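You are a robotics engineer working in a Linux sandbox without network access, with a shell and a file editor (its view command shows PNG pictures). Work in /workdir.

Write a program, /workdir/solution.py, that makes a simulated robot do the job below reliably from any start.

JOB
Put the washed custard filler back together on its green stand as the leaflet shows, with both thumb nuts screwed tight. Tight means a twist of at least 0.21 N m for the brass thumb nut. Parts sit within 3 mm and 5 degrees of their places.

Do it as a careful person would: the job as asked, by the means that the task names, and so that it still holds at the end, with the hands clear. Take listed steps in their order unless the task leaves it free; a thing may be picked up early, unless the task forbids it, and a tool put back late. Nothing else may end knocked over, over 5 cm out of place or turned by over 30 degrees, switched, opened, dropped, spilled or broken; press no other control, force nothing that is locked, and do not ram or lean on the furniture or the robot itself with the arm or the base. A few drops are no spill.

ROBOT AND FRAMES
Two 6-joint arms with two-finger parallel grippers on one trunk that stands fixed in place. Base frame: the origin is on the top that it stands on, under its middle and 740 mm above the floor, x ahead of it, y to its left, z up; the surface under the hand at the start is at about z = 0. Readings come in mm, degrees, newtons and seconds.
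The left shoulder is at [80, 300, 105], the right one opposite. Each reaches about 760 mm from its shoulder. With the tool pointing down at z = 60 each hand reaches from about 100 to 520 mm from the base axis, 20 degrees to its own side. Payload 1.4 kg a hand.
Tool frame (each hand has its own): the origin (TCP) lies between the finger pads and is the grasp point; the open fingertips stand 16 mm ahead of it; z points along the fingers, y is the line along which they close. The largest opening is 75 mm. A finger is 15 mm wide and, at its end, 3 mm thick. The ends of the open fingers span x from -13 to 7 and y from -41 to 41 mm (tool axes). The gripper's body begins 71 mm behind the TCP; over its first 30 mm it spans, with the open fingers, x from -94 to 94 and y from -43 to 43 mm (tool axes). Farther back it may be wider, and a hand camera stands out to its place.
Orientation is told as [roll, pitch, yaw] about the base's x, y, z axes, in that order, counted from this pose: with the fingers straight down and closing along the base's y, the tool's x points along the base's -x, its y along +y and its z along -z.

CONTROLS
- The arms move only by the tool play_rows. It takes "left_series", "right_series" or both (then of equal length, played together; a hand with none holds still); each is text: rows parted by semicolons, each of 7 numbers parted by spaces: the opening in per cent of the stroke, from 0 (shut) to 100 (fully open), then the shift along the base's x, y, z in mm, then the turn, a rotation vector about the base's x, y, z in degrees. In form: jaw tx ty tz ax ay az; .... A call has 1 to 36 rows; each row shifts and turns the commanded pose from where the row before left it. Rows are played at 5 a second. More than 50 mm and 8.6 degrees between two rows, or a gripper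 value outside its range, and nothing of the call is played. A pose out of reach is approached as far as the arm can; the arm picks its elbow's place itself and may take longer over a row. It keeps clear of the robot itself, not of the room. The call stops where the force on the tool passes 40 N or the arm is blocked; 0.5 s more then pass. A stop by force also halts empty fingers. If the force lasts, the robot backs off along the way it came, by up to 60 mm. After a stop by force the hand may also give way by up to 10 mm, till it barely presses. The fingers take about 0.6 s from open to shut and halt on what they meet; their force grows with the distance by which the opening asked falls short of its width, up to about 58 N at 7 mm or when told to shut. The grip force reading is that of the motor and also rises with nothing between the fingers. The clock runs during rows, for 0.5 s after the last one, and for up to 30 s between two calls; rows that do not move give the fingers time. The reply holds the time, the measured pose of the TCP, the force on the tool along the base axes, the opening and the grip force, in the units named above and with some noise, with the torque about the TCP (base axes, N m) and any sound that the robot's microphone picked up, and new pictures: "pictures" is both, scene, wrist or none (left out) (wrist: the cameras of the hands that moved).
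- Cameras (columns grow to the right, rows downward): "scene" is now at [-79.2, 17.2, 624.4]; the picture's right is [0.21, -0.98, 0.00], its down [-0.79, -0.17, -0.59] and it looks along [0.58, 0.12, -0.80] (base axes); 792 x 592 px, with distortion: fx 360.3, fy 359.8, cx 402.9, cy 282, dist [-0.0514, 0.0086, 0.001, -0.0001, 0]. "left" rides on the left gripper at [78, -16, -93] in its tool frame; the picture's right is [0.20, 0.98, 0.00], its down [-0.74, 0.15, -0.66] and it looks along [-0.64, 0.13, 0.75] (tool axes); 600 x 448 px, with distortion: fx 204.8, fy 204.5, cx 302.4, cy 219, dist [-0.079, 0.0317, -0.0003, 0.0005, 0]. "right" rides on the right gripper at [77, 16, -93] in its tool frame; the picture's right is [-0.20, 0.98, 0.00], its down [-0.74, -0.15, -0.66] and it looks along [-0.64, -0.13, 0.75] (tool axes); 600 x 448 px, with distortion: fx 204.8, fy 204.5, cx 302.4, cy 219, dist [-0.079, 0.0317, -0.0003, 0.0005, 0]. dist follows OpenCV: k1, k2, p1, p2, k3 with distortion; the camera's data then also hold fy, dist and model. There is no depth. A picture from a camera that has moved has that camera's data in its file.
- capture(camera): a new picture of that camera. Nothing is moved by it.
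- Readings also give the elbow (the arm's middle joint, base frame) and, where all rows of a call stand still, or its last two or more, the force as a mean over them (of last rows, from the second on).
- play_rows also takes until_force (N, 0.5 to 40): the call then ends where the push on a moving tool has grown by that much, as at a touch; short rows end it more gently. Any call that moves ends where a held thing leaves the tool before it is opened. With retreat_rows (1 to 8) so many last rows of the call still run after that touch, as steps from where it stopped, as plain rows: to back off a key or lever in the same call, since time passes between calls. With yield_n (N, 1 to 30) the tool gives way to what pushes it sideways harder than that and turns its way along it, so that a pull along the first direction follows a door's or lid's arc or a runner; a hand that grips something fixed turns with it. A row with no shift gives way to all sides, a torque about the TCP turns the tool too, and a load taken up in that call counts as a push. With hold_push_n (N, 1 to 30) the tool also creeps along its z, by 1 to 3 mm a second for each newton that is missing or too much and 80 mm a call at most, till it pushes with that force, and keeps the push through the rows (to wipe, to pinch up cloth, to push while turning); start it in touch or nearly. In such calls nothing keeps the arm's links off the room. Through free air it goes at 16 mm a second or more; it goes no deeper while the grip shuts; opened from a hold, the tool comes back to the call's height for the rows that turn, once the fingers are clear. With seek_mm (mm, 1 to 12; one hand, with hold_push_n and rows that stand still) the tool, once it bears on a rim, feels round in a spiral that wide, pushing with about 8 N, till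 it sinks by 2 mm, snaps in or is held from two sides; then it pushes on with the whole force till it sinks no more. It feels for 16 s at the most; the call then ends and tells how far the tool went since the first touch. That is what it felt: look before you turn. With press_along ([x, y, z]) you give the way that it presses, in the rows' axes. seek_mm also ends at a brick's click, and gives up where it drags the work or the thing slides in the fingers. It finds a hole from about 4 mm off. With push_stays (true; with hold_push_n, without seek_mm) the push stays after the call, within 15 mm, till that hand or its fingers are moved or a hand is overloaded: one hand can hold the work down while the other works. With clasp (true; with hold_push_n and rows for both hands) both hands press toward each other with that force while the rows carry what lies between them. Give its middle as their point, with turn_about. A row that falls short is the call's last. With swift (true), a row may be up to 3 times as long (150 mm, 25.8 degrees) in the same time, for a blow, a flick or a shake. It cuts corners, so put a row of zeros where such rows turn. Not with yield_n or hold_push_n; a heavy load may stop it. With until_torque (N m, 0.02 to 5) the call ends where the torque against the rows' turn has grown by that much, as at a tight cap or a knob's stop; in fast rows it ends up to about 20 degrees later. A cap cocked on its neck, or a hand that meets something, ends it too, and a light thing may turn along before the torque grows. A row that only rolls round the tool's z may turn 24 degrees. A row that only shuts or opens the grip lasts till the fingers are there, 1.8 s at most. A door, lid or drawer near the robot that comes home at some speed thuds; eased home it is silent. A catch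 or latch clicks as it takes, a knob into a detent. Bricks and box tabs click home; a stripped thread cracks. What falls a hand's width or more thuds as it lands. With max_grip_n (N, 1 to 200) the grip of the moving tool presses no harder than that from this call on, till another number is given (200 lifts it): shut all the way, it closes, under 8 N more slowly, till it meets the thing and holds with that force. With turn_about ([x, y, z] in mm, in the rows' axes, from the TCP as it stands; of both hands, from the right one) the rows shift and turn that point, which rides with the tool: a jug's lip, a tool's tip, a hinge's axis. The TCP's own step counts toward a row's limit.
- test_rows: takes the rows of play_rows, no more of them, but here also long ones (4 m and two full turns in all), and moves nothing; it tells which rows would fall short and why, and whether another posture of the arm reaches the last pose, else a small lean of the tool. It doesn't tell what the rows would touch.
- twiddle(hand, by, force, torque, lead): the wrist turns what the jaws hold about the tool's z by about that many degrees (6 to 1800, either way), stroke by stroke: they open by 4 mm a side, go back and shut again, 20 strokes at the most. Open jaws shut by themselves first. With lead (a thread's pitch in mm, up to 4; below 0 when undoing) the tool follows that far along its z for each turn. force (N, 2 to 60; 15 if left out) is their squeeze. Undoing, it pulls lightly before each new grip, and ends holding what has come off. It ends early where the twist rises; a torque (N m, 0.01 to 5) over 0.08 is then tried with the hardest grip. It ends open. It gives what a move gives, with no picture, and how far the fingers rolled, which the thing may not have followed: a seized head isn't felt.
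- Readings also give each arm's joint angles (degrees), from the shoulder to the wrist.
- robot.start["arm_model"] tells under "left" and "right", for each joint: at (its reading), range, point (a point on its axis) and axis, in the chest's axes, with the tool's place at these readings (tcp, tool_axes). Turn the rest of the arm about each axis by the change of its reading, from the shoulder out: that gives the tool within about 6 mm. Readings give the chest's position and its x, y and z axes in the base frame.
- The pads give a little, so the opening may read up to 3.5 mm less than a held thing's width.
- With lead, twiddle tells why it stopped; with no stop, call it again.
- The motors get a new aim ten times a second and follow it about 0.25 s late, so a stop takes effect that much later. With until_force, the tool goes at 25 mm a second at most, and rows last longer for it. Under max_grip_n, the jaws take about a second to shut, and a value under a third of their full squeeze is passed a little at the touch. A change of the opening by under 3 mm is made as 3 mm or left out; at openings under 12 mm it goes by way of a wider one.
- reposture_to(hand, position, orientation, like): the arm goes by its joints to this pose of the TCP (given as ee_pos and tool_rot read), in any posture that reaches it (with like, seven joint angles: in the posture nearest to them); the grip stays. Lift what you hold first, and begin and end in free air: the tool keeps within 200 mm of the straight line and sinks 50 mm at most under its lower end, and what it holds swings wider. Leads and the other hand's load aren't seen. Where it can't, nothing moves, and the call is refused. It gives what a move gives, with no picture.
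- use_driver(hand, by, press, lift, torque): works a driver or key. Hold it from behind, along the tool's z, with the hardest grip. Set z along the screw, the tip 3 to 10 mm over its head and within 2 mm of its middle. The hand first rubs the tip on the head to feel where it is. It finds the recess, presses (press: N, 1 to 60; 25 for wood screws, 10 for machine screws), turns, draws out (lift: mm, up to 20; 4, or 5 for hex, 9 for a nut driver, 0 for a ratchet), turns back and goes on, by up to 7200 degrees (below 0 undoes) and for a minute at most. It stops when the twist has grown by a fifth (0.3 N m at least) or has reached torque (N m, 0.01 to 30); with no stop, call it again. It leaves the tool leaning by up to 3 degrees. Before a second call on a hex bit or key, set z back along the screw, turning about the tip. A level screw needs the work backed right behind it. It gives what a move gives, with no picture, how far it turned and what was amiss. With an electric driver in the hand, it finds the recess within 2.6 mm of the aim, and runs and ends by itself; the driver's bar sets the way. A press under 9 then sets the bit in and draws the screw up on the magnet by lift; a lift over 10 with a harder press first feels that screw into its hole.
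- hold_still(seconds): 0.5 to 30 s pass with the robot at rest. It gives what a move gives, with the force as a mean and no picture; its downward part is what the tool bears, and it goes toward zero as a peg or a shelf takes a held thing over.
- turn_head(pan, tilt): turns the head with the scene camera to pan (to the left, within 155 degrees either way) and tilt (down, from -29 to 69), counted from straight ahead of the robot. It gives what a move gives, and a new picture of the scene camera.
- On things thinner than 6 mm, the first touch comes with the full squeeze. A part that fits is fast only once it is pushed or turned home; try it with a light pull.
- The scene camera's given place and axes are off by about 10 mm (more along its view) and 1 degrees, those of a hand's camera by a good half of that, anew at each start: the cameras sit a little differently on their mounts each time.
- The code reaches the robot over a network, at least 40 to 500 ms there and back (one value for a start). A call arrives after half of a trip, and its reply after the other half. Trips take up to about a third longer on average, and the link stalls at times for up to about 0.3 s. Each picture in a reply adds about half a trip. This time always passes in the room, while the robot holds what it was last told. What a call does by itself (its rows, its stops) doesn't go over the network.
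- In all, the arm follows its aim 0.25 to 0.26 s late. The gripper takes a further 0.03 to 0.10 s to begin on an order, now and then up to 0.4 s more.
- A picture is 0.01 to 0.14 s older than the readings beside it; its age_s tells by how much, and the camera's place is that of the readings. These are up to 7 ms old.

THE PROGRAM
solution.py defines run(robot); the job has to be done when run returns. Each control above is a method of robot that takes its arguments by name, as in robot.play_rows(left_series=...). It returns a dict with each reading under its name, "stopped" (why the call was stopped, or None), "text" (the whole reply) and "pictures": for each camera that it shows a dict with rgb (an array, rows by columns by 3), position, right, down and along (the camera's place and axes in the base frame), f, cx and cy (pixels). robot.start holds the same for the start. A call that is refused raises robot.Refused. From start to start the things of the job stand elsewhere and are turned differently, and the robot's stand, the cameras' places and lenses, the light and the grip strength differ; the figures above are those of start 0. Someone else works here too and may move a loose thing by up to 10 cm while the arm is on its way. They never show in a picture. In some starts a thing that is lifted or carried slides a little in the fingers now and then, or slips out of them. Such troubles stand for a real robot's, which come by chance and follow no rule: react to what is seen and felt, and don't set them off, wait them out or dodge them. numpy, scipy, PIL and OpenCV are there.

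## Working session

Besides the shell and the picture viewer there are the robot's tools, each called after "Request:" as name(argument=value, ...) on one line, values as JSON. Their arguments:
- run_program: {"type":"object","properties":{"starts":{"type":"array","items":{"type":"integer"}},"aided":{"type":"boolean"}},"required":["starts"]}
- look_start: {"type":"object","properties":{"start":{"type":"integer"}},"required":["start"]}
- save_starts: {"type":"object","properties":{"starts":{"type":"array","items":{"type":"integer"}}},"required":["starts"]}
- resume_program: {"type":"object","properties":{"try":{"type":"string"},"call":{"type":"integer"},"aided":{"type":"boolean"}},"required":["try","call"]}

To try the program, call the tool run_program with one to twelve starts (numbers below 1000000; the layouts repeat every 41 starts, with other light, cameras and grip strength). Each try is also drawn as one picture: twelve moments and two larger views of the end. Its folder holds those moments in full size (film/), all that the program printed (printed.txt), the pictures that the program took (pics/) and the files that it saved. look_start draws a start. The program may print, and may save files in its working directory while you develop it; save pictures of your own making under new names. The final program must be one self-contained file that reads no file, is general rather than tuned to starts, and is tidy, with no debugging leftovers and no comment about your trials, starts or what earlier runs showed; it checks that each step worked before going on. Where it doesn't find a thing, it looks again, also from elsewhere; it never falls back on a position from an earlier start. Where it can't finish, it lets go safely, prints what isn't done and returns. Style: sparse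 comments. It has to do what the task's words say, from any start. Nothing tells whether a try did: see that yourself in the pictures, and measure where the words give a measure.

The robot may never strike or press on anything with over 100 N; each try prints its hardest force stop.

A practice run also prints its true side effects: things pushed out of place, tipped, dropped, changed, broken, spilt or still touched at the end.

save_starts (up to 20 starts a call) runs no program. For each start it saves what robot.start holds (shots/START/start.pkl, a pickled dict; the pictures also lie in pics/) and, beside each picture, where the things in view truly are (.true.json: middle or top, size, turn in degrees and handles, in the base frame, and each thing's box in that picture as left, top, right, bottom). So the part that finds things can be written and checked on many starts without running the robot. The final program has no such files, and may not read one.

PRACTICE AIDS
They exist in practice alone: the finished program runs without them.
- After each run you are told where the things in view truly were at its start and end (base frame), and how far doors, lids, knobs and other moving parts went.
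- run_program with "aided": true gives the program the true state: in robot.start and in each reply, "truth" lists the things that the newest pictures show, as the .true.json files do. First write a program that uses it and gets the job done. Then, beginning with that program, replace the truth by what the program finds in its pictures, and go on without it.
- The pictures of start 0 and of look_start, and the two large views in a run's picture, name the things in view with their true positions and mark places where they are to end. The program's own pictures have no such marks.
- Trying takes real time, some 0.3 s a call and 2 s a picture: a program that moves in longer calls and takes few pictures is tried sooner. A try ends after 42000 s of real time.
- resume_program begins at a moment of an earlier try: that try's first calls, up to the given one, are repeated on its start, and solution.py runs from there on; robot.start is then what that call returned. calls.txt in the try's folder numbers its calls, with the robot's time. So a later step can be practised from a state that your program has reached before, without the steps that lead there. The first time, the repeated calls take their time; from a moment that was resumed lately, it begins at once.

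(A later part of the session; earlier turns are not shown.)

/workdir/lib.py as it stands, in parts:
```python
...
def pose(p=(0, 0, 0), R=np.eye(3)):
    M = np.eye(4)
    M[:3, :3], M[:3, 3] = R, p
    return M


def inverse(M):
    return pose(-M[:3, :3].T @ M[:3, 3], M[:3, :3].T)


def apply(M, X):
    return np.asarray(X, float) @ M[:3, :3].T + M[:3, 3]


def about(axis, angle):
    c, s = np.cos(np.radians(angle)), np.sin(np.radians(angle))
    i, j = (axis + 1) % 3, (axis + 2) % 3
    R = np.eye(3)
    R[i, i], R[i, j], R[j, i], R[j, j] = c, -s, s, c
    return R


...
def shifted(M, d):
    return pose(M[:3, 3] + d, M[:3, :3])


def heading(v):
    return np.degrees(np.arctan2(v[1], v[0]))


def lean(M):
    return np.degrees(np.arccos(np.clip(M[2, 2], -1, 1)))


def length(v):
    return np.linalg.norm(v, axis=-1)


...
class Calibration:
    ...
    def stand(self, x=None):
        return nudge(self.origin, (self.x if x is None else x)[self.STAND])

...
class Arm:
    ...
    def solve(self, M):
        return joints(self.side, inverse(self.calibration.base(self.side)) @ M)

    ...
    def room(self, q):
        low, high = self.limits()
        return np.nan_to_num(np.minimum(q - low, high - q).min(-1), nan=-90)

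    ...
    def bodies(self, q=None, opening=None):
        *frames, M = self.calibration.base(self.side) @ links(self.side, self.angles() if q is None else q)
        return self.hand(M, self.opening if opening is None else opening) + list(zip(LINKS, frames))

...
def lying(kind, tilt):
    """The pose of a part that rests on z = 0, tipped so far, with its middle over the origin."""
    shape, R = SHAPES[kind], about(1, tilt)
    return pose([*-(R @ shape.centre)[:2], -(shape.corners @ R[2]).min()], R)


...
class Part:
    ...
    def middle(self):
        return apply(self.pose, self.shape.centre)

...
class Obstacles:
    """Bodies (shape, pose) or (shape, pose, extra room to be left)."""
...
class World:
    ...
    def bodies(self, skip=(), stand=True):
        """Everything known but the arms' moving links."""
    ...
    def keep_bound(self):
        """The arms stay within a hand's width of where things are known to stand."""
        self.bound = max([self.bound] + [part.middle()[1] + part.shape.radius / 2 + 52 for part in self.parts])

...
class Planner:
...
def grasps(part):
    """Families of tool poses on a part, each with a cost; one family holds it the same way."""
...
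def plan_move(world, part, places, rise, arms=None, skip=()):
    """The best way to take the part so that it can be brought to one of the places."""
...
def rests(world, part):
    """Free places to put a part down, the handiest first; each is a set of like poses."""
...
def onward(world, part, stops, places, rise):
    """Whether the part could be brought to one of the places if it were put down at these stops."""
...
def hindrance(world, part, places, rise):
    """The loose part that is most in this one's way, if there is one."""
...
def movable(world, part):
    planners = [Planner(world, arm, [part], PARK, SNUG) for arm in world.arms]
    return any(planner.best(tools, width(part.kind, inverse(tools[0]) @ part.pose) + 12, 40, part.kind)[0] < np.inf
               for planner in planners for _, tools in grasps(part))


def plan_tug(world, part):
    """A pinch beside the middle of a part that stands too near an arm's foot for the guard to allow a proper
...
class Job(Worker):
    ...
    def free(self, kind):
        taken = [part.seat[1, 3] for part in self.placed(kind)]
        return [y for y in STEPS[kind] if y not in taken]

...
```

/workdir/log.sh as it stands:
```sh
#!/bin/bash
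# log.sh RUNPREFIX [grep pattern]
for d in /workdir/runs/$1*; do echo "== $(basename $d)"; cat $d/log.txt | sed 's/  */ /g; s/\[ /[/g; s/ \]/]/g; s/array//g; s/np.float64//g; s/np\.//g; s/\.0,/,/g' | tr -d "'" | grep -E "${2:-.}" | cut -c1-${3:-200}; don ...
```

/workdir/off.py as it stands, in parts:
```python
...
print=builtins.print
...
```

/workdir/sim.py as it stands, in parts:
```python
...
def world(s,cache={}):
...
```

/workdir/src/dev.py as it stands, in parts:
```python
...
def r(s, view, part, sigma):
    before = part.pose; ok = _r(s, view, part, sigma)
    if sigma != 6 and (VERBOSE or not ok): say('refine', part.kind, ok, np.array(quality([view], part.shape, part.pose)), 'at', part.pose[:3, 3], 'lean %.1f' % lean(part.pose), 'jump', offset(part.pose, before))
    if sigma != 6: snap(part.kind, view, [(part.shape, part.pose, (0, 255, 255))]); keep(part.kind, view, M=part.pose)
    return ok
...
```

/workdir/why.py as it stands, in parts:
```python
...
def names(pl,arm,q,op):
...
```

```bash
cd /workdir && cat src/p3_vision.py
```

```text
# ---------------------------------------------------------------- vision

# log red/green, log blue/green and log brightness against the table: middle, then half width.
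COLOURS = {
    'green': ((-.47, -.15, -1.15), (.26, .17, .8)), 'blue': ((-.6, .58, -.7), (.35, .33, .8)),
    'red': ((1.15, -.25, -1.5), (.6, .35, 1.)), 'walnut': ((.43, -.42, -1.1), (.15, .2, .6)),
    'beech': ((.26, -.39, -.55), (.11, .15, .55)), 'brass': ((.38, -.85, -1.15), (.28, .4, .85)),
    'amber': ((.2, -.48, -.45), (.15, .38, .55)), 'steel': ((.05, -.11, -.55), (.07, .075, .45)),
    'black': ((0, 0, -2.3), (.25, .25, 1.05)),
}


def blur(image, sigma):
    return cv2.GaussianBlur(image, (0, 0), sigma)


def sample(image, u):
    u = u.astype(np.float32)
    return cv2.remap(image, u[..., 0], u[..., 1], cv2.INTER_LINEAR, borderMode=cv2.BORDER_REPLICATE)


class View:
    """A picture, the camera's pose, and the bodies (shape, pose) that may hide things in it."""

    def __init__(self, picture, M, bodies=()):
        self.pose, self.bodies = M, list(bodies)
        self.focal = np.array([picture['f'], picture['fy']])
        self.middle = np.array([picture['cx'], picture['cy']])
        self.lens = np.array(picture['dist'], float)
        self.image = blur(np.asarray(picture['rgb'])[..., :3].astype(np.float32), .6)
        self.maps, self.blurred = {}, False

    def project(self, X):
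        c = apply(inverse(self.pose), X)
        p = c[..., :2] / c[..., 2:].clip(1e-3)
        x, y = p[..., 0], p[..., 1]
        r = np.minimum(x * x + y * y, 5)
        k1, k2, p1, p2, k3 = self.lens
        g = 1 + r * (k1 + r * (k2 + r * k3))
        bent = x * g + 2 * p1 * x * y + p2 * (r + 2 * x * x), y * g + p1 * (r + 2 * y * y) + 2 * p2 * x * y
        return np.stack(bent, -1) * self.focal + self.middle

    def frames(self, X, border=5):
        u = self.project(X)
        return ((u > border) & (u < np.array(self.image.shape[1::-1]) - 1 - border)).all(-1)

    def shows(self, X):
        ok, eye = self.frames(X), self.pose[:3, 3]
        centres = np.reshape([apply(M, shape.centre) - eye for shape, M in self.bodies], (-1, 3))
        along = ((X - eye) @ centres.T / length(X - eye)[:, None]).clip(0)
        near = length(centres) ** 2 - along ** 2 < np.square([shape.radius + 1 for shape, _ in self.bodies])
        for (shape, M), passing in zip(self.bodies, near.T):
            passing = passing & ok
            if passing.any():
                local = inverse(M)
                ok[passing] = ~shape.hides(apply(local, X[passing]), apply(local, eye), .6)
        return ok

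    def normals(self, X, D):
        u = self.project(X)
        t = self.project(X + .05 * D) - u
        return u, t[:, ::-1] * [1, -1] / (length(t)[:, None] + 1e-9)

    def cached(self, key, make):
        if key not in self.maps:
            self.maps[key] = make()
        return self.maps[key]

    def tones(self):
        L = np.log(self.image + 6)
        some = L[::4, ::4].reshape(-1, 3)
        bright = some[(np.ptp(some, axis=1) < .25) & (some[:, 1] >= np.percentile(some[:, 1], 60))]
        L -= np.median(bright if len(bright) > 50 else some, 0)
        return np.dstack([L[..., 0] - L[..., 1], L[..., 2] - L[..., 1], L[..., 1]])

    def likeness(self, colour):
        tones = self.cached('tones', self.tones)
        if colour == 'pale':
            return np.float32((length(blur(tones, 1)[..., :2]) < .13) & (tones[..., 2] > -1.1))
        if colour == 'white':
            pale, size = self.likeness('pale'), (41, 41) if self.blurred else (151, 151)
            around = cv2.blur(pale * tones[..., 2], size) / (cv2.blur(pale, size) + 1e-3)
            return np.float32(pale * ((tones[..., 2] - around) / .15).clip(0, 1))
        middle, width = np.float32(COLOURS[colour])
        return 1 / (1 + np.square((tones - middle) / width).sum(2) ** 3)

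    def relief(self):
        """Sharp shading within white areas, which the table's soft veins lack."""
        L = blur(self.cached('tones', self.tones)[..., 2], .8)
        steep = (cv2.Sobel(L, -1, 1, 0) ** 2 + cv2.Sobel(L, -1, 0, 1) ** 2) / .2 ** 2
        return blur(np.float32(cv2.erode(self.likeness('pale'), np.ones((5, 5))) * steep / (steep + 1)), 1.5)

    def tint(self, colour, sigma):
        return self.cached((colour, sigma), lambda: blur(self.cached(colour, lambda: self.likeness(colour)), sigma))

    def directions(self):
        """Edge direction as a doubled angle, of length near 1 on a clear edge."""
        L = np.log(self.image + 25)
        gx, gy = cv2.Sobel(L, -1, 1, 0) / 8, cv2.Sobel(L, -1, 0, 1) / 8
        xx, yy, xy = (gx * gx).sum(2), (gy * gy).sum(2), (gx * gy).sum(2)
        return np.dstack([xx - yy, 2 * xy]) / (xx + yy + .02 ** 2)[..., None]

    def grain(self, sigma):
        return self.cached(sigma, lambda: blur(self.cached('directions', self.directions), sigma))

    def nearest_edges(self, u, n, reach):
        """Signed distance along n to the edge nearest each pixel u, and a weight for it."""
        t = np.arange(-reach - 1, reach + 1.01, .5)
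        across = u[:, None] + t[:, None] * n[:, None]
        along = (n[:, ::-1] * [1, -1])[:, None]
        profile = sum(sample(self.image, across + k * along) for k in (-1, 0, 1)) / 3
        slope = length(profile[:, 2:] - profile[:, :-2])
        a, b, c = slope[:, :-2], slope[:, 1:-1], slope[:, 2:]
        at = t[2:-2] + .25 * (a - c) / np.minimum(a - 2 * b + c, -1e-6)
        weight = ((b >= a) & (b > c)) * b * b / (b * b + 60)
        best = np.arange(len(u)), (weight * np.exp(-(t[2:-2] / reach) ** 2)).argmax(1)
        return np.where(weight[best] > 0, at[best], 0), weight[best]


def visible_edges(view, shape, M):
    curves = shape.outline(apply(inverse(M), view.pose[:3, 3]))
    X, D = apply(M, curves[:, :3]), curves[:, 3:] @ M[:3, :3].T
    seen = view.shows(X)
    return X[seen], D[seen], seen.mean() if len(seen) else 0.


def colour_probes(view, shape, M):
    """Points that should show the shape's colour, and points around them that should not."""
    eye, P = apply(inverse(M), view.pose[:3, 3]), shape.painted.probes
    inside = shape.painted.hides(2 * P - eye, eye)
    usable = view.shows(apply(M, P))
    if shape.painted is not shape:
        usable &= ~shape.hides(P + 25 * (eye - P) / length(eye - P)[:, None], eye)
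    return apply(M, P[usable & inside]), apply(M, P[usable & ~inside])


def rate(view, shape, M, nudges=np.zeros((1, 6)), sigma=.5):
    """For each nudge of M: how well the edges match, how well the colour does, and the share in sight."""
    turns = turn(nudges[:, 3:]).transpose(0, 2, 1)

    def pixels(X):
        return view.project((X - M[:3, 3]) @ turns + M[:3, 3] + nudges[:, None, :3])

    X, D, share = visible_edges(view, shape, M)
    edge, colour = np.zeros((2, len(nudges)))
    if len(X) < 6:
        return edge, colour, 0.
    skip = len(X) // 160 + 1 if len(nudges) > 1 else 1
    X, n = X[::skip], view.normals(X[::skip], D[::skip])[1]
    doubled = np.c_[n[:, 0] ** 2 - n[:, 1] ** 2, 2 * n[:, 0] * n[:, 1]]
    edge = (sample(view.grain(sigma), pixels(X)) * doubled).sum(2).mean(1)
    if not len(shape.cones):
        # A flat part seen edge-on would match any pair of lines.
        eye = apply(inverse(M), view.pose[:3, 3]) - shape.centre
        edge *= min(1, .65 + abs(eye[2]) / length(eye[::2]))
    if shape.colour:
        for points, sign in zip(colour_probes(view, shape, M), (1, -.6)):
            if len(points):
                colour += sign * sample(view.tint(shape.colour, sigma), pixels(points)).mean(1)
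    return edge, colour, share


def search(views, shape, M, cov, count=400, rounds=4):
    """The best matching pose near M, by narrowing rounds of random tries."""
    start, loose = M, np.linalg.inv(cov)
    scale = max(view.focal[0] / length(view.pose[:3, 3] - M[:3, 3]) for view in views)
    for _ in range(rounds):
        blurred = scale * (np.sqrt(np.trace(cov[:3, :3])) + np.radians(np.sqrt(cov[5, 5])) * shape.radius / 2) / 5
        sigma = min((.5, 1, 2, 4), key=lambda s: abs(np.log(s / blurred)))
        nudges = RNG.multivariate_normal(np.zeros(6), cov, count)
        nudges[0] = 0
        away = nudges + offset(M, start)
        score = -.002 * (away @ loose * away).sum(1)
        rated = [rate(view, shape, M, nudges, sigma) for view in views]
        total = sum(share for _, _, share in rated) + 1e-6
        score += sum((edge + .6 * colour) * share for edge, colour, share in rated) / total
        best = nudges[np.argsort(-score)[:max(6, count // 40)]]
        M, cov = nudge(M, (best[0] + best.mean(0)) / 2), np.cov(best.T) + cov / 12
    return M


def fit(views, shape, M, prior, cov, reaches=(4, 3, 2, 2)):
    """Refines M on the edges, given a prior pose; also returns what the pictures alone tell of it."""
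    loose, known = np.linalg.inv(cov), np.zeros((6, 6))
    for reach in reaches:
        rows = [np.zeros((0, 8))]
        for view in views:
            X, D, _ = visible_edges(view, shape, M)
            if len(X):
                u, n = view.normals(X, D)
                slope = np.stack([((view.project(X + .01 * e) - u) * n).sum(1) for e in np.eye(3)], 1) / .01
                rows.append(np.c_[slope, np.radians(np.cross(X - M[:3, 3], slope)),
                                  np.transpose(view.nearest_edges(u, n, reach))])
        rows = np.vstack(rows)
        J, miss, weight = rows[:, :6], rows[:, 6], rows[:, 7]
        d = np.zeros(6)
        for width in reach * np.array([1, .5, .3, .25, .25]):
            w = weight / (1 + ((miss - J @ d) / width) ** 2) / .8 ** 2
            known = J.T @ (J * w[:, None])
            d = np.linalg.solve(known + loose, J.T @ (w * miss) + loose @ offset(prior, M))
        M = nudge(M, d)
    return M, known


def quality(views, shape, M):
    """Edge match, colour match, and the greatest share in sight."""
    rated = np.array([[*np.ravel(r[:2]), r[2]] for r in (rate(view, shape, M) for view in views)])
    weight = rated[:, 2] ** 2 + 1e-9
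    return (*(weight @ rated[:, :2] / weight.sum()), rated[:, 2].max())


def merit(view, shape, M, sigma=.5):
    edge, colour, share = rate(view, shape, M, sigma=sigma)
    return (edge[0] + .6 * colour[0]) * min(1, share / .3)


def extent(view, shape, M):
    """How many spots of the picture the edges pass through."""
    return len(np.unique(np.round(view.project(visible_edges(view, shape, M)[0]) / 3), axis=0))


def slid(view, shape, M):
    """The best place for a strip along its own line, which its long edges leave open."""
    places = [M @ pose([0, y, 0]) for y in range(-84, 85, 6)]
    return max(places, key=lambda place: merit(view, shape, place, 1))


def locate(views, shape, M, cov, **effort):
    return fit(views, shape, search(views, shape, M, cov, **effort), M, cov)[0]


def patches(view, colour, height, size, count):
    """Places (x, y, yaw) where an oblong of this colour and size may lie at this height."""
    long = size[1] > 60
    cell = 4 if long else 3
    x, y = np.mgrid[-60:760:cell, -700:860:cell].astype(float)
    grid = np.dstack([x, y, 0 * x + height])
    u, distance = view.project(grid), length(grid - view.pose[:3, 3])
    seen = view.frames(grid) & (distance < (3.6 if long or view.blurred else 2.1) * view.focal[0])
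    top = np.float32(sample(view.tint('pale' if colour == 'white' else colour, 1), u) * seen)
    yaws, heat = np.arange(0, 180, 6) if long else np.zeros(1), []
    if colour == 'white':
        bright = blur(sample(view.cached('tones', view.tones)[..., 2], u).clip(-1, .3), 3)
        heat = [10 * blur(sample(view.relief(), u), 3) * blur(top, 3) ** 3 * np.exp(2 * bright)
                * np.sqrt(view.focal[0] / distance)]
    else:
        n = int(np.hypot(*size) / 2 / cell) + 5
        square = np.dstack([*np.mgrid[-n:n + 1, -n:n + 1] * cell, np.zeros((2 * n + 1,) * 2)])
        for yaw in yaws:
            out = (abs(square @ about(2, yaw))[..., :2] - np.divide(size, 2)).max(2)
            core, rim = out <= 0, (out > 3) & (out < 15)
            heat.append(cv2.filter2D(top, -1, np.float32(core / core.sum() - .8 * rim / rim.sum())))
    best, heat = np.argmax(heat, 0), np.float32(np.max(heat, 0))
    peaks = (heat >= cv2.dilate(heat, np.ones((11, 11)))) & (heat > .1)
    if not long:
        peaks[peaks] = view.shows(grid[peaks])
    order = np.argsort(-heat[peaks])[:count]
    return np.c_[x[peaks], y[peaks], yaws[best[peaks]]][order]
```

```bash
cd /workdir && cat off.py sim.py why.py pn.py; for s in 7 15 20 21 12 4 3; do ./log.sh 058_start$s 'DROP|adopt|doubt|relay|pick|>>|back_off|!!' 110 | awk '/DROP/{n=0;delete a} {a[n++]=$0} END{for(i=0;i<n&&i<9;i++)print a[i]}' | sed "s/^/$s /"; done
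```

```text
"""offline: job = at('033_start0','barrel')"""
import os,sys,subprocess
os.chdir('/workdir')
import glob
src=''.join(open(p).read() for p in sorted(glob.glob('/workdir/src/p*.py')))+open('/workdir/src/dev.py').read()
exec(compile(src,'offsrc','exec'))
print=builtins.print
from mont import mont
class Dummy:
    Refused=Exception; start=None
    def test_rows(s,**k): return dict(text="")
def at(run,tag):
    os.makedirs('/tmp/off',exist_ok=True); os.chdir('/tmp/off')
    return restore(Dummy(),'/workdir/runs/%s/ck_%s.pkl'%(run,tag))
def lv(f):
    d=pickle.load(open(f,'rb'))
    v=View(dict(f=d['focal'][0],fy=d['focal'][1],cx=d['middle'][0],cy=d['middle'][1],dist=d['lens'],rgb=d['raw']),d['pose'],[(eval(k),M) for k,M in d.get('bodies',[])]);v.d=d;v.blurred=d.get('blurred',False);return v
"""offline worlds from the saved starts"""
from off import *
from tab import things
import off
class R:
    Refused=Exception
    def test_rows(s,**k): return dict(text="")
def truth_pose(t):
    kind=t['name'].split()[-1];c=np.array(t['centre'],float);sh=SHAPES[kind]
    if kind in STRIPS:
        Rm=about(2,t['yaw']+90)
        if t['tilt']>30: Rm=Rm@about(1,t['tilt'])
    else: Rm=about(2,t['yaw'])@about(1,t['tilt'])
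    return kind,pose(c-Rm@sh.centre,Rm)
def world(s,cache={}):
    r=R();r.start=pickle.load(open('/workdir/shots/%d/start.pkl'%s,'rb'));os.makedirs('/tmp/off',exist_ok=True);os.chdir('/tmp/off')
    job=fresh(r);off.VERBOSE=False;w=job.world;T=things(s) if os.chdir('/workdir') is None else 0;os.chdir('/tmp/off')
    st=[t for t in T if 'stand' in t['name']][0]
    job.calibration.origin=pose([*st['centre'][:2],0],about(2,st['yaw']+90));w.has_stand=True
    job.calibration.P[66:72,66:72]=np.eye(6)*1e-4
    view=w.scene_view(r.start['pictures']['scene']);w.gauge(view)
    for t in T:
        if t['name'].split()[-1] in FITS: w.parts.append(Part(*truth_pose(t)))
    pl=[p for p in w.parts if p.kind=='plate'][0];d=np.round((pl.pose[:2,3]-[345,-260])/50)*50
    w.fixtures['rails']=RAILS,pose([345+d[0],-260+d[1],0]);w.parts.append(Part('rack',pose([275+d[0],350+d[1],0])))
    f='/workdir/shots/%d/extra.pkl'%s
    if not os.path.exists(f):
        w.find_leaflet(view);n=len(w.parts)
        for k in w.missing(): w.discover(view,k)
        pickle.dump((w.fixtures.get('leaflet',(0,None))[1],[(p.kind,p.pose) for p in w.parts[n:]]),open(f,'wb'));w.parts=w.parts[:n]
    L,more=pickle.load(open(f,'rb'))
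    if L is not None: w.fixtures['leaflet']=LEAFLET,L
    w.parts+=[Part(*m) for m in more];w.keep_bound()
    for a in job.arms: a.q=PARK.copy();a.aim=PARK.copy()
    job.view=view
    return job
from sim import *
def names(pl,arm,q,op):
    B=pl.world.obstacles(arm,pl.skip,PARK,-3);parts=arm.bodies(q,op);parts[0]=(parts[0][0],shifted(parts[0][1],7*UP));R=[]
    for n,b in zip('fingers palm camera upper fore wrist'.split(),parts):
        R.append((apply(b[1],b[0].corners)[:,2].min(),n,'floor'))
        for o in B:
            if n=='upper' and o[0] is PEDESTAL: continue
            R.append((Obstacles([o]).gap([b],30,False),n,'WALL' if o[0] is WALL else 'MAST' if o[0] is MAST else shape_key(o[0])))
        if n not in('upper','fore'): R.append((Obstacles([(*parts[3],-9)]).gap([b],30,False),n,'upper'))
    return min(R)
if __name__=='__main__':
  for a in sys.argv[1:]:
    s,kind=a.split(':');job=world(int(s));w=job.world
    for p in [p for p in w.parts if p.kind==kind]:
        if min(plan_move(w,p,*job.goal(kind,y))[0] for y in STEPS[kind])<np.inf: continue
        print(a,p.middle().round(),'lean %.0f'%lean(p.pose),'near',[(o.kind,*o.middle()[:2].round().astype(int).tolist()) for o in w.parts if o is not p and length(o.middle()-p.middle())<150])
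        for arm in job.arms:
            pl=Planner(w,arm,[p],PARK);pl.skip=[p];L=[]
            for cost,tools in grasps(p):
                for T in tools:
                    q=arm.solve(T)
                    if arm.room(q)>0: g=names(pl,arm,q,width(kind,inverse(T)@p.pose)+18);L.append((round(g[0]),g[1],g[2],holdinfo(p,T),round(float(arm.room(q))),round(float(arm.room(arm.solve(shifted(T,40*UP))))),q.round().astype(int).tolist()))
            if L: print('  ',arm.name,len(L));[print('     ',l) for l in sorted(L)[::-1][:4]]
"""pn.py RUN x0 x1 y0 y1 scale p...: montage of the run's p-th pictures"""
import cv2,glob,numpy as np,sys
F=[f for f in sorted(glob.glob('/workdir/runs/%s/pics/*.png'%sys.argv[1]),key=lambda f:int(f.split('/')[-1].split('_')[0])) if '/000_' not in f]
x0,x1,y0,y1=map(int,sys.argv[2:6]);k=float(sys.argv[6])
cv2.imwrite('/tmp/m.png',np.hstack([cv2.resize(cv2.resize(cv2.imread(F[int(p)-1]),(600,448))[y0:y1,x0:x1],None,fx=k,fy=k,interpolation=cv2.INTER_AREA if k<1 else cv2.INTER_CUBIC) for p in sys.argv[7:]]))
7 [147 454s p53] DROP valve [346. 447. 167.]
7 [148 456s p53] >> dropped
7 [152 460s p54] doubt (valve, [346, 448, 16.0], recover)
7 [154 466s p55] adopt valve [278. 399. 42.] lean 0 match 1.14
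7 [161 486s p57] pick (valve, left, [245, 552, 25.0], 9)
7 [175 522s p61] pick (valve, left, [244, 622, 26.0], 10)
7 [184 553s p65] doubt (valve, [284, 413, 42.0], sight)
7 [184 553s p65] >> the valve is not where it was
7 [189 564s p67] adopt valve [277. 399. 42.] lean 0 match 1.19
15 [174 565s p55] DROP valve [409. 133. 140.]
15 [175 566s p55] >> dropped
15 [179 572s p56] doubt (valve, [409, 134, 17.0], recover)
15 [182 581s p58] adopt valve [294. 394. 41.] lean 0 match 1.67
15 [189 602s p60] pick (valve, left, [293, 469, 23.0], 17)
15 [204 652s p65] pick (valve, left, [290, 396, 23.0], 17)
15 [211 675s p68] doubt (valve, [294, 394, 41.0], sight)
15 [211 675s p68] >> the valve is not where it was
15 [237 798s p88] adopt valve [712. -71. 43.] lean 0 match 1.02
20 [62 238s p31] DROP nozzle [333. 68. 145.]
20 [63 240s p31] !! play_rows None {heard: thud}
20 [63 240s p31] >> dropped
20 [67 245s p32] doubt (nozzle, [334, 67, 25.0], recover)
20 [67 245s p32] adopt nozzle [301. 64. 8.] lean 92 match 1.61
20 [77 280s p34] pick (nozzle, right, [482, -6, 0.0], 24)
20 [88 315s p38] doubt (nozzle, [356, 421, 27.0], sight)
20 [88 315s p38] >> the nozzle is not where it was
20 [92 326s p40] adopt nozzle [357. 419. 24.] lean 0 match 1.54
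21 [620 1984s p269] DROP nut [243. -193. 70.]
21 [621 1986s p269] >> dropped
21 [625 1992s p270] doubt (nut, [242, -193, 8.0], recover)
21 [635 2031s p277] >> the nut cannot be taken as planned
21 [645 2060s p280] pick (nut, right, [503, -64, -1.0], 17)
21 [657 2099s p287] adopt nut [324. -123. 14.] lean 85 match 1.17
21 [657 2099s p287] doubt (nut, [324, -123, 14.0], make_way)
21 [657 2099s p287] >> no way to bring the nut
21 [702 2307s p313] pick (bar, right, [567, -348, 4.0], 0/-1)
12 [503 1364s p169] DROP bar [559. -61. 168.]
12 [504 1365s p169] >> dropped
12 [508 1370s p170] doubt (bar, [560, -59, 9.0], recover)
12 [508 1370s p170] adopt bar [554. -63. 12.] lean 6 match 1.35
12 [510 1383s p171] >> the bar cannot be taken as planned
12 [575 1385s p171] relay (bar, False, [559, -71, 20.0], 82)
12 [575 1385s p171] relay (bar, False, [559, -71, 20.0], 82)
12 [575 1385s p171] doubt (bar, [559, -71, 20.0], make_way)
12 [575 1385s p171] >> no way to bring the bar
4 [297 808s p88] DROP nut [289. 133. 170.]
4 [298 809s p88] !! play_rows None {heard: thud}
4 [298 809s p88] >> dropped
4 [302 814s p89] doubt (nut, [290, 132, 8.0], recover)
4 [311 849s p96] >> the nut cannot be taken as planned
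4 [316 873s p98] >> the nut has shifted
4 [368 897s p99] >> the nut cannot be taken as planned
4 [373 920s p101] doubt (nut, [161, -207, 8.0], sight)
4 [373 920s p101] >> the nut is not where it was
3 [320 952s p100] DROP plate [369. -80. 271.]
3 [321 954s p100] >> dropped
3 [325 960s p101] doubt (plate, [370, -78, 3.0], recover)
3 [365 1153s p125] !! play_rows stopped in row 7 (right hand): the held thing left the tool; the commanded pose 
3 [365 1153s p125] >> the bar is not in the fingers
3 [369 1159s p126] doubt (bar, [205, -230, 46.0], recover)
3 [369 1159s p126] adopt bar [208. -230. 9.] lean 1 match 1.93
3 [409 1353s p150] pick (bar, right, [209, -229, 0.0], -0/-0)
3 [418 1378s p152] relay (bar, True, [393, -312, 25.0], 1)
```

```bash
cd /workdir && cp -r src src_old59 && cat nutatt.py; cat t6.py; cat ed.py; cat py; sed -n 1,98p src/p2_shapes.py
```

```text
from off import *
ims=[]
for f in sorted(glob.glob('/workdir/runs/055_start9/v/*_nut.pkl'))+sorted(glob.glob('/workdir/runs/055_start[12]*/v/*[0-9]_nut.pkl'))[::3]:
    if 'held' in f or 'seat' in f: continue
    v=lv(f);M=v.d['M'];sh=SHAPES['nut'];out=[];row_=[]
    for tilt in (0,180):
        S=pose([*apply(M,sh.centre)[:2],0])@lying('nut',tilt);N=locate([v],sh,S,leeway('nut',S,4),count=300)
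        out.append((np.array(quality([v],sh,N)[:2]).round(2),round(float(apply(N,sh.corners)[:,2].min()),1)))
    d=length(v.pose[:3,3]-M[:3,3]);print(f[18:],round(d),*out)
    if len(ims)<8:
        u=v.project(apply(M,sh.centre)[None])[0];r=int(25*205/d);ims.append(cv2.resize(cv2.getRectSubPix(np.uint8(v.d['raw'][...,2::-1]),(2*r,2*r),tuple(map(float,u))),(150,150),interpolation=cv2.INTER_CUBIC)[::-1,::-1])
cv2.imwrite('/tmp/m.png',np.hstack(ims))
from why import *
g=np.random.default_rng(int(sys.argv[1]))
for s in map(int,sys.argv[1:]):
    job=world(s);w=job.world
    for kind in ('nut','nozzle','valve','piston','barrel'):
        for tilt in ATTITUDES[kind]:
            if not tilt: continue
            L=[]
            for k in range(3):
                while 1:
                    M=pose([*g.uniform((150,-200),(550,400)),0],about(2,g.uniform(0,360)))@lying(kind,tilt)
                    if Obstacles(w.bodies()).gap([(SHAPES[kind],M)],5,False)>1: break
                p=Part(kind,M);w.parts.append(p);t=time.time();goal=job.goal(kind,STEPS[kind][k%2]);r='D'
                if not plan_move(w,p,*goal).arm:
                    r='stuck'
                    if not movable(w,p):
                        G=[]
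                        for arm in job.arms:
                            pl=Planner(w,arm,[p],PARK);pl.skip=[p]
                            G+=[names(pl,arm,arm.solve(T),FITS[kind].width+12) for c,tools in grasps(p) for T in tools[::3] if arm.room(arm.solve(T))>2]
                        o=hindrance(w,p,*goal);g_=max(G or [(0,'','')]);r='stuck %s %.0f %s %s %s'%(p.middle()[:2].round(),*g_,o and o.kind)
                    if movable(w,p):
                        r='none'
                        for n,stops in enumerate(rests(w,p)):
                            if plan_move(w,p,stops,40).arm and onward(w,p,stops,*goal): r='R%d/%d'%(n,lean(stops[0]));break
                        else: r='open' if any(plan_move(w,p,st,40).arm for st in rests(w,p)) else 'NONE'
                L.append('%s %.0fs'%(r,time.time()-t));w.parts.remove(p)
            print(s,kind,tilt,L,flush=True)
def sub(f,*pairs):
    f='/workdir/src/'+f;s=open(f).read()
    for a,b in zip(pairs[::2],pairs[1::2]):
        if s.count(a)!=1: print('!! %d matches in %s: %s'%(s.count(a),f,a[:70]))
        else: s=s.replace(a,b)
    open(f,'w').write(s)
def add(f,t): open('/workdir/src/'+f,'a').write(t)
def func(f,text):
    """replace (or append) the def/class whose header starts text"""
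    import re
    f='/workdir/src/'+f;s=open(f).read();text=text.strip('\n')+'\n';head=text.split('\n')[0];ind=len(head)-len(head.lstrip());key=re.match(r'\s*(def \w+\(|class \w+)',head).group(0)
    L=s.split('\n');I=[i for i,l in enumerate(L) if l.startswith(key)]
    if len(I)>1: print('!! ambiguous',key);return
    if not I: s=s.rstrip('\n')+'\n'+('\n' if ind else '\n\n')+text
    else:
        i=I[0];j=i+1
        while j<len(L) and (not L[j].strip() or len(L[j])-len(L[j].lstrip())>ind): j+=1
        while not L[j-1].strip(): j-=1
        s='\n'.join(L[:i]+text.rstrip('\n').split('\n')+L[j:])
    open(f,'w').write(s)
#!/bin/bash
cd /workdir; PYTHONPATH=/workdir:$PYTHONPATH python "$@"


# ---------------------------------------------------------------- shapes

def ring(r, z, y=0):
    a = np.linspace(0, 2 * np.pi, int(np.clip(2 * r, 10, 32)), endpoint=False)
    return np.c_[r * np.cos(a), y + r * np.sin(a), z + 0 * a, -np.sin(a), np.cos(a), 0 * a]


def line(a, b, step=7):
    a, d = np.array(a, float), np.subtract(b, a)
    n = int(np.clip(length(d) / step, 1, 40))
    return np.c_[a + np.outer((np.arange(n) + .5) / n, d), np.tile(d / length(d), (n, 1))]


def border(half_x, half_y, z, corner=3):
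    x, y = half_x - corner, half_y - corner
    return [line([s * half_x, -y, z], [s * half_x, y, z]) for s in (-1, 1)] + \
           [line([-x, s * half_y, z], [x, s * half_y, z], 4) for s in (-1, 1)]


def box(xs, ys, zs):
    return np.array(list(product(xs, ys, zs)), float)


def turned(profile, y=0):
    return [(*a, *b, y) for a, b in zip(profile, profile[1:]) if b[1] > a[1]]


def skin(corners, step):
    """Points spread over the convex hull of the corners."""
    points = []
    for a, b, c in corners[ConvexHull(corners).simplices]:
        n = int(length(np.array([a - b, b - c, c - a])).max() / step * 2) + 1
        i, j = np.triu_indices(n + 1)
        points.append(a + np.outer(i, b - a) / n + np.outer(n - j, c - a) / n)
    points = np.vstack(points)
    first = np.unique(np.round(points / step), axis=0, return_index=True)[1]
    return np.vstack([corners, points[first]])


class Shape:
    """Upright cones (r0, z0, r1, z1, y) and convex hulls, with the edges that a camera sees
    and the marks that it sees only on a face turned to it."""

    def __init__(self, cones=(), hulls=(), edges=(), colour=None, painted=None, marks=(), clear=False, step=8):
        self.cones = np.array(cones, float).reshape(-1, 5)
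        self.planes = [np.unique(ConvexHull(h).equations.round(6), axis=0) for h in hulls]
        self.edges, self.marks = (np.vstack([np.zeros((0, 6)), *curves]) for curves in (edges, marks))
        self.colour, self.painted, self.clear = colour, painted or self, clear
        rims = [np.vstack([ring(r0, z0, y), ring(r1, z1, y)])[:, :3] for r0, z0, r1, z1, y in cones]
        self.pieces, self.step = [*rims, *hulls], step
        self.corners = np.vstack(self.pieces)
        self.low, self.high = self.corners.min(0), self.corners.max(0)
        self.centre, self.radius = (self.low + self.high) / 2, length(self.high - self.low) / 2
        self.probes = RNG.uniform(self.low - 9, self.high + 9, (260, 3))

    @lru_cache(maxsize=None)
    def surface(self):
        return np.vstack([skin(piece, self.step) for piece in self.pieces])

    def gap(self, X):
        gaps = [(X @ p[:, :3].T + p[:, 3]).max(1) for p in self.planes]
        for r0, z0, r1, z1, y in self.cones:
            out = np.hypot(X[:, 0], X[:, 1] - y) - np.interp(X[:, 2], (z0, z1), (r0, r1))
            over = np.maximum(z0 - X[:, 2], X[:, 2] - z1)
            gaps.append(np.where((out > 0) & (over > 0), np.hypot(out, over), np.maximum(out, over)))
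        return np.min(gaps, 0)

    def hides(self, X, eye, margin=-.15):
        D = eye - X + 1e-7
        hit = np.zeros(len(X), bool)
        for p in self.planes:
            rate = D @ p[:, :3].T
            t = (margin - X @ p[:, :3].T - p[:, 3]) / rate
            hit |= np.where(rate < 0, t, 0).max(1).clip(0) < np.where(rate > 0, t, 1).min(1).clip(None, 1)
        if len(self.cones):
            r0, z0, r1, z1, y = self.cones.T[:, :, None]
            ends = (z0 - margin - X[:, 2]) / D[:, 2], (z1 + margin - X[:, 2]) / D[:, 2]
            near, far = np.minimum(*ends).clip(0), np.maximum(*ends).clip(None, 1)
            slope, x, y = (r1 - r0) / (z1 - z0), X[:, 0], X[:, 1] - y
            r, dr = r0 + margin + slope * (X[:, 2] - z0), slope * D[:, 2]
            a, b = D[:, 0] ** 2 + D[:, 1] ** 2 - dr ** 2, x * D[:, 0] + y * D[:, 1] - r * dr
            t = np.array([near, far, np.clip(-b / a.clip(1e-9), near, far)])
            hit |= ((near < far) & (((a * t + 2 * b) * t).min(0) + x * x + y * y < r * r)).any(0)
        return hit

    def outline(self, eye):
        """Points and directions of the edges and silhouettes that can be seen from eye."""
        rays = eye - self.marks[:, :3]
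        curves = [self.edges, self.marks[abs(rays[:, 2]) > .35 * length(rays)]]
        for r0, z0, r1, z1, y in self.cones:
            e = eye - [0, y, 0]
            c = (r0 + (r1 - r0) * (e[2] - z0) / (z1 - z0)) / np.hypot(*e[:2])
            if abs(c) < .9 and z1 - z0 > 3:
                for a in np.arctan2(e[1], e[0]) + np.arccos(c) * np.array([-1, 1]):
                    d = np.array([np.cos(a), np.sin(a), 0])
                    curves.append(line(d * r0 + [0, y, z0], d * r1 + [0, y, z1], 3))
```

```bash
cd /workdir && cat > t7.py <<'E'
"""t7.py seed n [full]: can dropped parts be planned?"""
from why import *
import off
KS=[k for k in STEPS for _ in STEPS[k]]+['bar','bar']
def case(seed):
    g=np.random.default_rng(seed);s=int(g.integers(41));job=world(s);w=job.world;kind=KS[g.integers(len(KS))]
    for k in STEPS:
        P=[p for p in w.parts if p.kind==k]
        if k==kind:
            if not P: return None
            P=[P[i] for i in g.permutation(len(P))];n=g.integers(len(P));p=P[n];P=P[:n]
        for o,y in zip(P,g.permutation(STEPS[k])): o.seat,o.home=pose([0,y,FITS[k].seat if k!='nut' else CLAMPED]),True
        if k==kind: break
    w.bodies();S=job.calibration.stand();sh=SHAPES[kind];rails=w.fixtures['rails'][1][:2,3];wall=rails[1]+260+625
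    O=Obstacles([*w.bodies([p]),(MAST,pose()),(WALL,pose([300,wall,0]))])
    for _ in range(50):
        X=p.middle()[:2]+g.uniform(.05,.9)*(S[:2,3]-p.middle()[:2])+g.normal(0,25,2)
        tilt=g.choice({'bar':(0,0,90),'nut':(0,90,180),'valve':(84,84,84,180),'piston':(0,80,80,112),'barrel':(0,90,90),'nozzle':(78,78,78,180)}.get(kind,[0]))
        M=pose([*X,0],about(2,g.uniform(0,360) if kind not in STRIPS else heading(p.pose[:3,0])+g.normal(0,30)))@lying(kind,tilt)
        if O.gap([(sh,M)],5,False)>0: break
    else: return None
    way=np.cross(M[:3,2],UP) if 30<tilt<150 and kind not in STRIPS else about(2,g.uniform(0,360))[0];way*=g.choice([-1,1])/length(way)
    for _ in range(int(g.exponential(100 if kind in('nut','barrel') and tilt==90 else 40)/2)):
        N=shifted(M,2*way)
        if O.gap([(sh,N)],5,False)<0 or N[0,3]<-50:
            M=shifted(M,-way*g.choice([0,0,2,6]));break
        M=N
    p.pose=M;w.keep_bound();return s,job,p
def verdict(job,p,full):
    w=job.world;kind=p.kind
    goals=[job.goal(kind,y) for y in job.free(kind)]
    if any(plan_move(w,p,*goal).arm for goal in goals): return 'D'
    goal=goals[0]
    if movable(w,p):
        if not full: return 'M'
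        for n,stops in enumerate(rests(w,p)):
            if plan_move(w,p,stops,40).arm and onward(w,p,stops,*goal): return 'R'
        return 'open' if any(plan_move(w,p,st,40).arm for st in rests(w,p)) else 'NOREST'
    if plan_tug(w,p): return 'T'
    o=hindrance(w,p,*goal)
    if o:
        w.parts.remove(o);ok=movable(w,p);w.parts.append(o)
        if ok: return 'H'
    G=[]
    for arm in job.arms:
        pl=Planner(w,arm,[p],PARK);pl.skip=[p]
        G+=[names(pl,arm,arm.solve(T),FITS[kind].width+12) for c,tools in grasps(p) for T in tools[::2] if arm.room(arm.solve(T))>2]
    return 'STUCK %.0f %s %s %s'%(*max(G or [(0,'','')]),o and o.kind)
if __name__=='__main__':
    from collections import Counter
    C=Counter();t=time.time()
    seeds=range(int(sys.argv[1]),int(sys.argv[1])+int(sys.argv[2])) if ',' not in sys.argv[1] else eval(sys.argv[1])
    for seed in seeds:
        c=case(seed)
        if not c: continue
        s,job,p=c;r=verdict(job,p,len(sys.argv)>3);C[r.split()[0]]+=1
        if len(r)>1: print(seed,'L%d'%s,p.kind,p.middle().round().astype(int),'lean %.0f'%lean(p.pose),'rel',apply(inverse(job.calibration.stand()),p.middle())[:2].round().astype(int),r,flush=True)
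    print(dict(C),'%.0fs'%(time.time()-t))
E
(./py t7.py 0 130 > /tmp/t7a.txt 2>&1 &); timeout 560 ./py t7.py 200 130 > /tmp/t7b.txt 2>&1; cat /tmp/t7a.txt /tmp/t7b.txt
```

```text
2 L34 valve [348 376   8] lean 84 rel [  6 159] STUCK -4 fingers STAND valve
8 L29 valve [338 176   8] lean 84 rel [-57 158] STUCK 2 fingers STAND None
19 L24 barrel [134 277  22] lean 90 rel [-242  263] STUCK -2 fingers PEDESTAL None
21 L12 piston [437 228  19] lean 112 rel [84 42] STUCK -11 camera SHAPES["barrel"] None
38 L10 barrel [419 409  22] lean 90 rel [ 56 184] STUCK 6 fingers SHAPES["rack"] None
40 L23 piston [471  -4  23] lean 80 rel [ 99 109] STUCK -3 camera SHAPES["plate"] piston
54 L12 valve [300 381   8] lean 84 rel [-63 185] STUCK -6 fingers STAND None
58 L20 valve [318 173  17] lean 180 rel [-40 150] STUCK 1 fingers STAND None
63 L18 plate [368 -91   3] lean 0 rel [  13 -175] STUCK 2 fingers STAND piston
75 L27 valve [336 338   8] lean 84 rel [ -2 163] STUCK 3 fingers SHAPES["rack"] None
83 L30 valve [324 182   8] lean 84 rel [  2 177] STUCK -2 fingers STAND barrel
97 L5 nut [425   0   8] lean 180 rel [71 72] STUCK 1 fingers STAND None
99 L39 barrel [838 643  22] lean 90 rel [489 441] STUCK 0   None
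102 L18 nozzle [349 253  26] lean 180 rel [  0 169] STUCK 1 palm STAND None
115 L25 piston [451 200  23] lean 80 rel [ 93 -25] STUCK -14 camera SHAPES["barrel"] piston
{'M': 24, 'STUCK': 15, 'D': 76, 'H': 4, 'T': 1} 84s
202 L7 valve [209 418   8] lean 84 rel [-106  168] STUCK 4 fingers SHAPES["rack"] piston
207 L4 valve [341  66   8] lean 84 rel [-39 168] STUCK -1 camera STAND barrel
209 L28 valve [294 440  17] lean 180 rel [-28 198] STUCK -4 fingers STAND barrel
244 L40 nozzle [286 169  13] lean 78 rel [-115  160] STUCK 1 fingers SHAPES["rack"] valve
248 L21 nut [589 129  14] lean 90 rel [242 115] STUCK 1 fingers LEAFLET None
261 L19 valve [241 117   8] lean 84 rel [  49 -158] STUCK 2 fingers STAND valve
263 L34 valve [283 367   8] lean 84 rel [-59 149] STUCK -1 fingers STAND valve
267 L23 plate [ 359 -408    3] lean 0 rel [ -13 -295] STUCK -8 fingers RAILS bar
285 L30 gasket [302 -86   2] lean 0 rel [-53 -86] STUCK 0 fingers STAND nozzle
286 L12 barrel [422 426  22] lean 90 rel [ 56 239] STUCK 9 fingers SHAPES["rack"] None
293 L4 piston [ 457 -162   23] lean 80 rel [ 99 -47] STUCK -9 palm SHAPES["barrel"] None
295 L7 nozzle [317 432  26] lean 180 rel [  2 182] STUCK -1 fingers SHAPES["rack"] barrel
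297 L7 nozzle [310 410  13] lean 78 rel [ -5 160] STUCK -1 fingers SHAPES["gasket"] barrel
309 L24 valve [332 189   8] lean 84 rel [-38 185] STUCK -5 palm STAND barrel
319 L37 valve [300 189   8] lean 84 rel [-64 153] STUCK -1 fingers SHAPES["rack"] nut
324 L19 valve [205 296  17] lean 180 rel [  75 -338] STUCK -1 fingers SHAPES["rack"] None
329 L27 valve [329 330   8] lean 84 rel [-10 155] STUCK -6 fingers STAND None
{'D': 77, 'STUCK': 17, 'M': 22, 'H': 2} 90s
```

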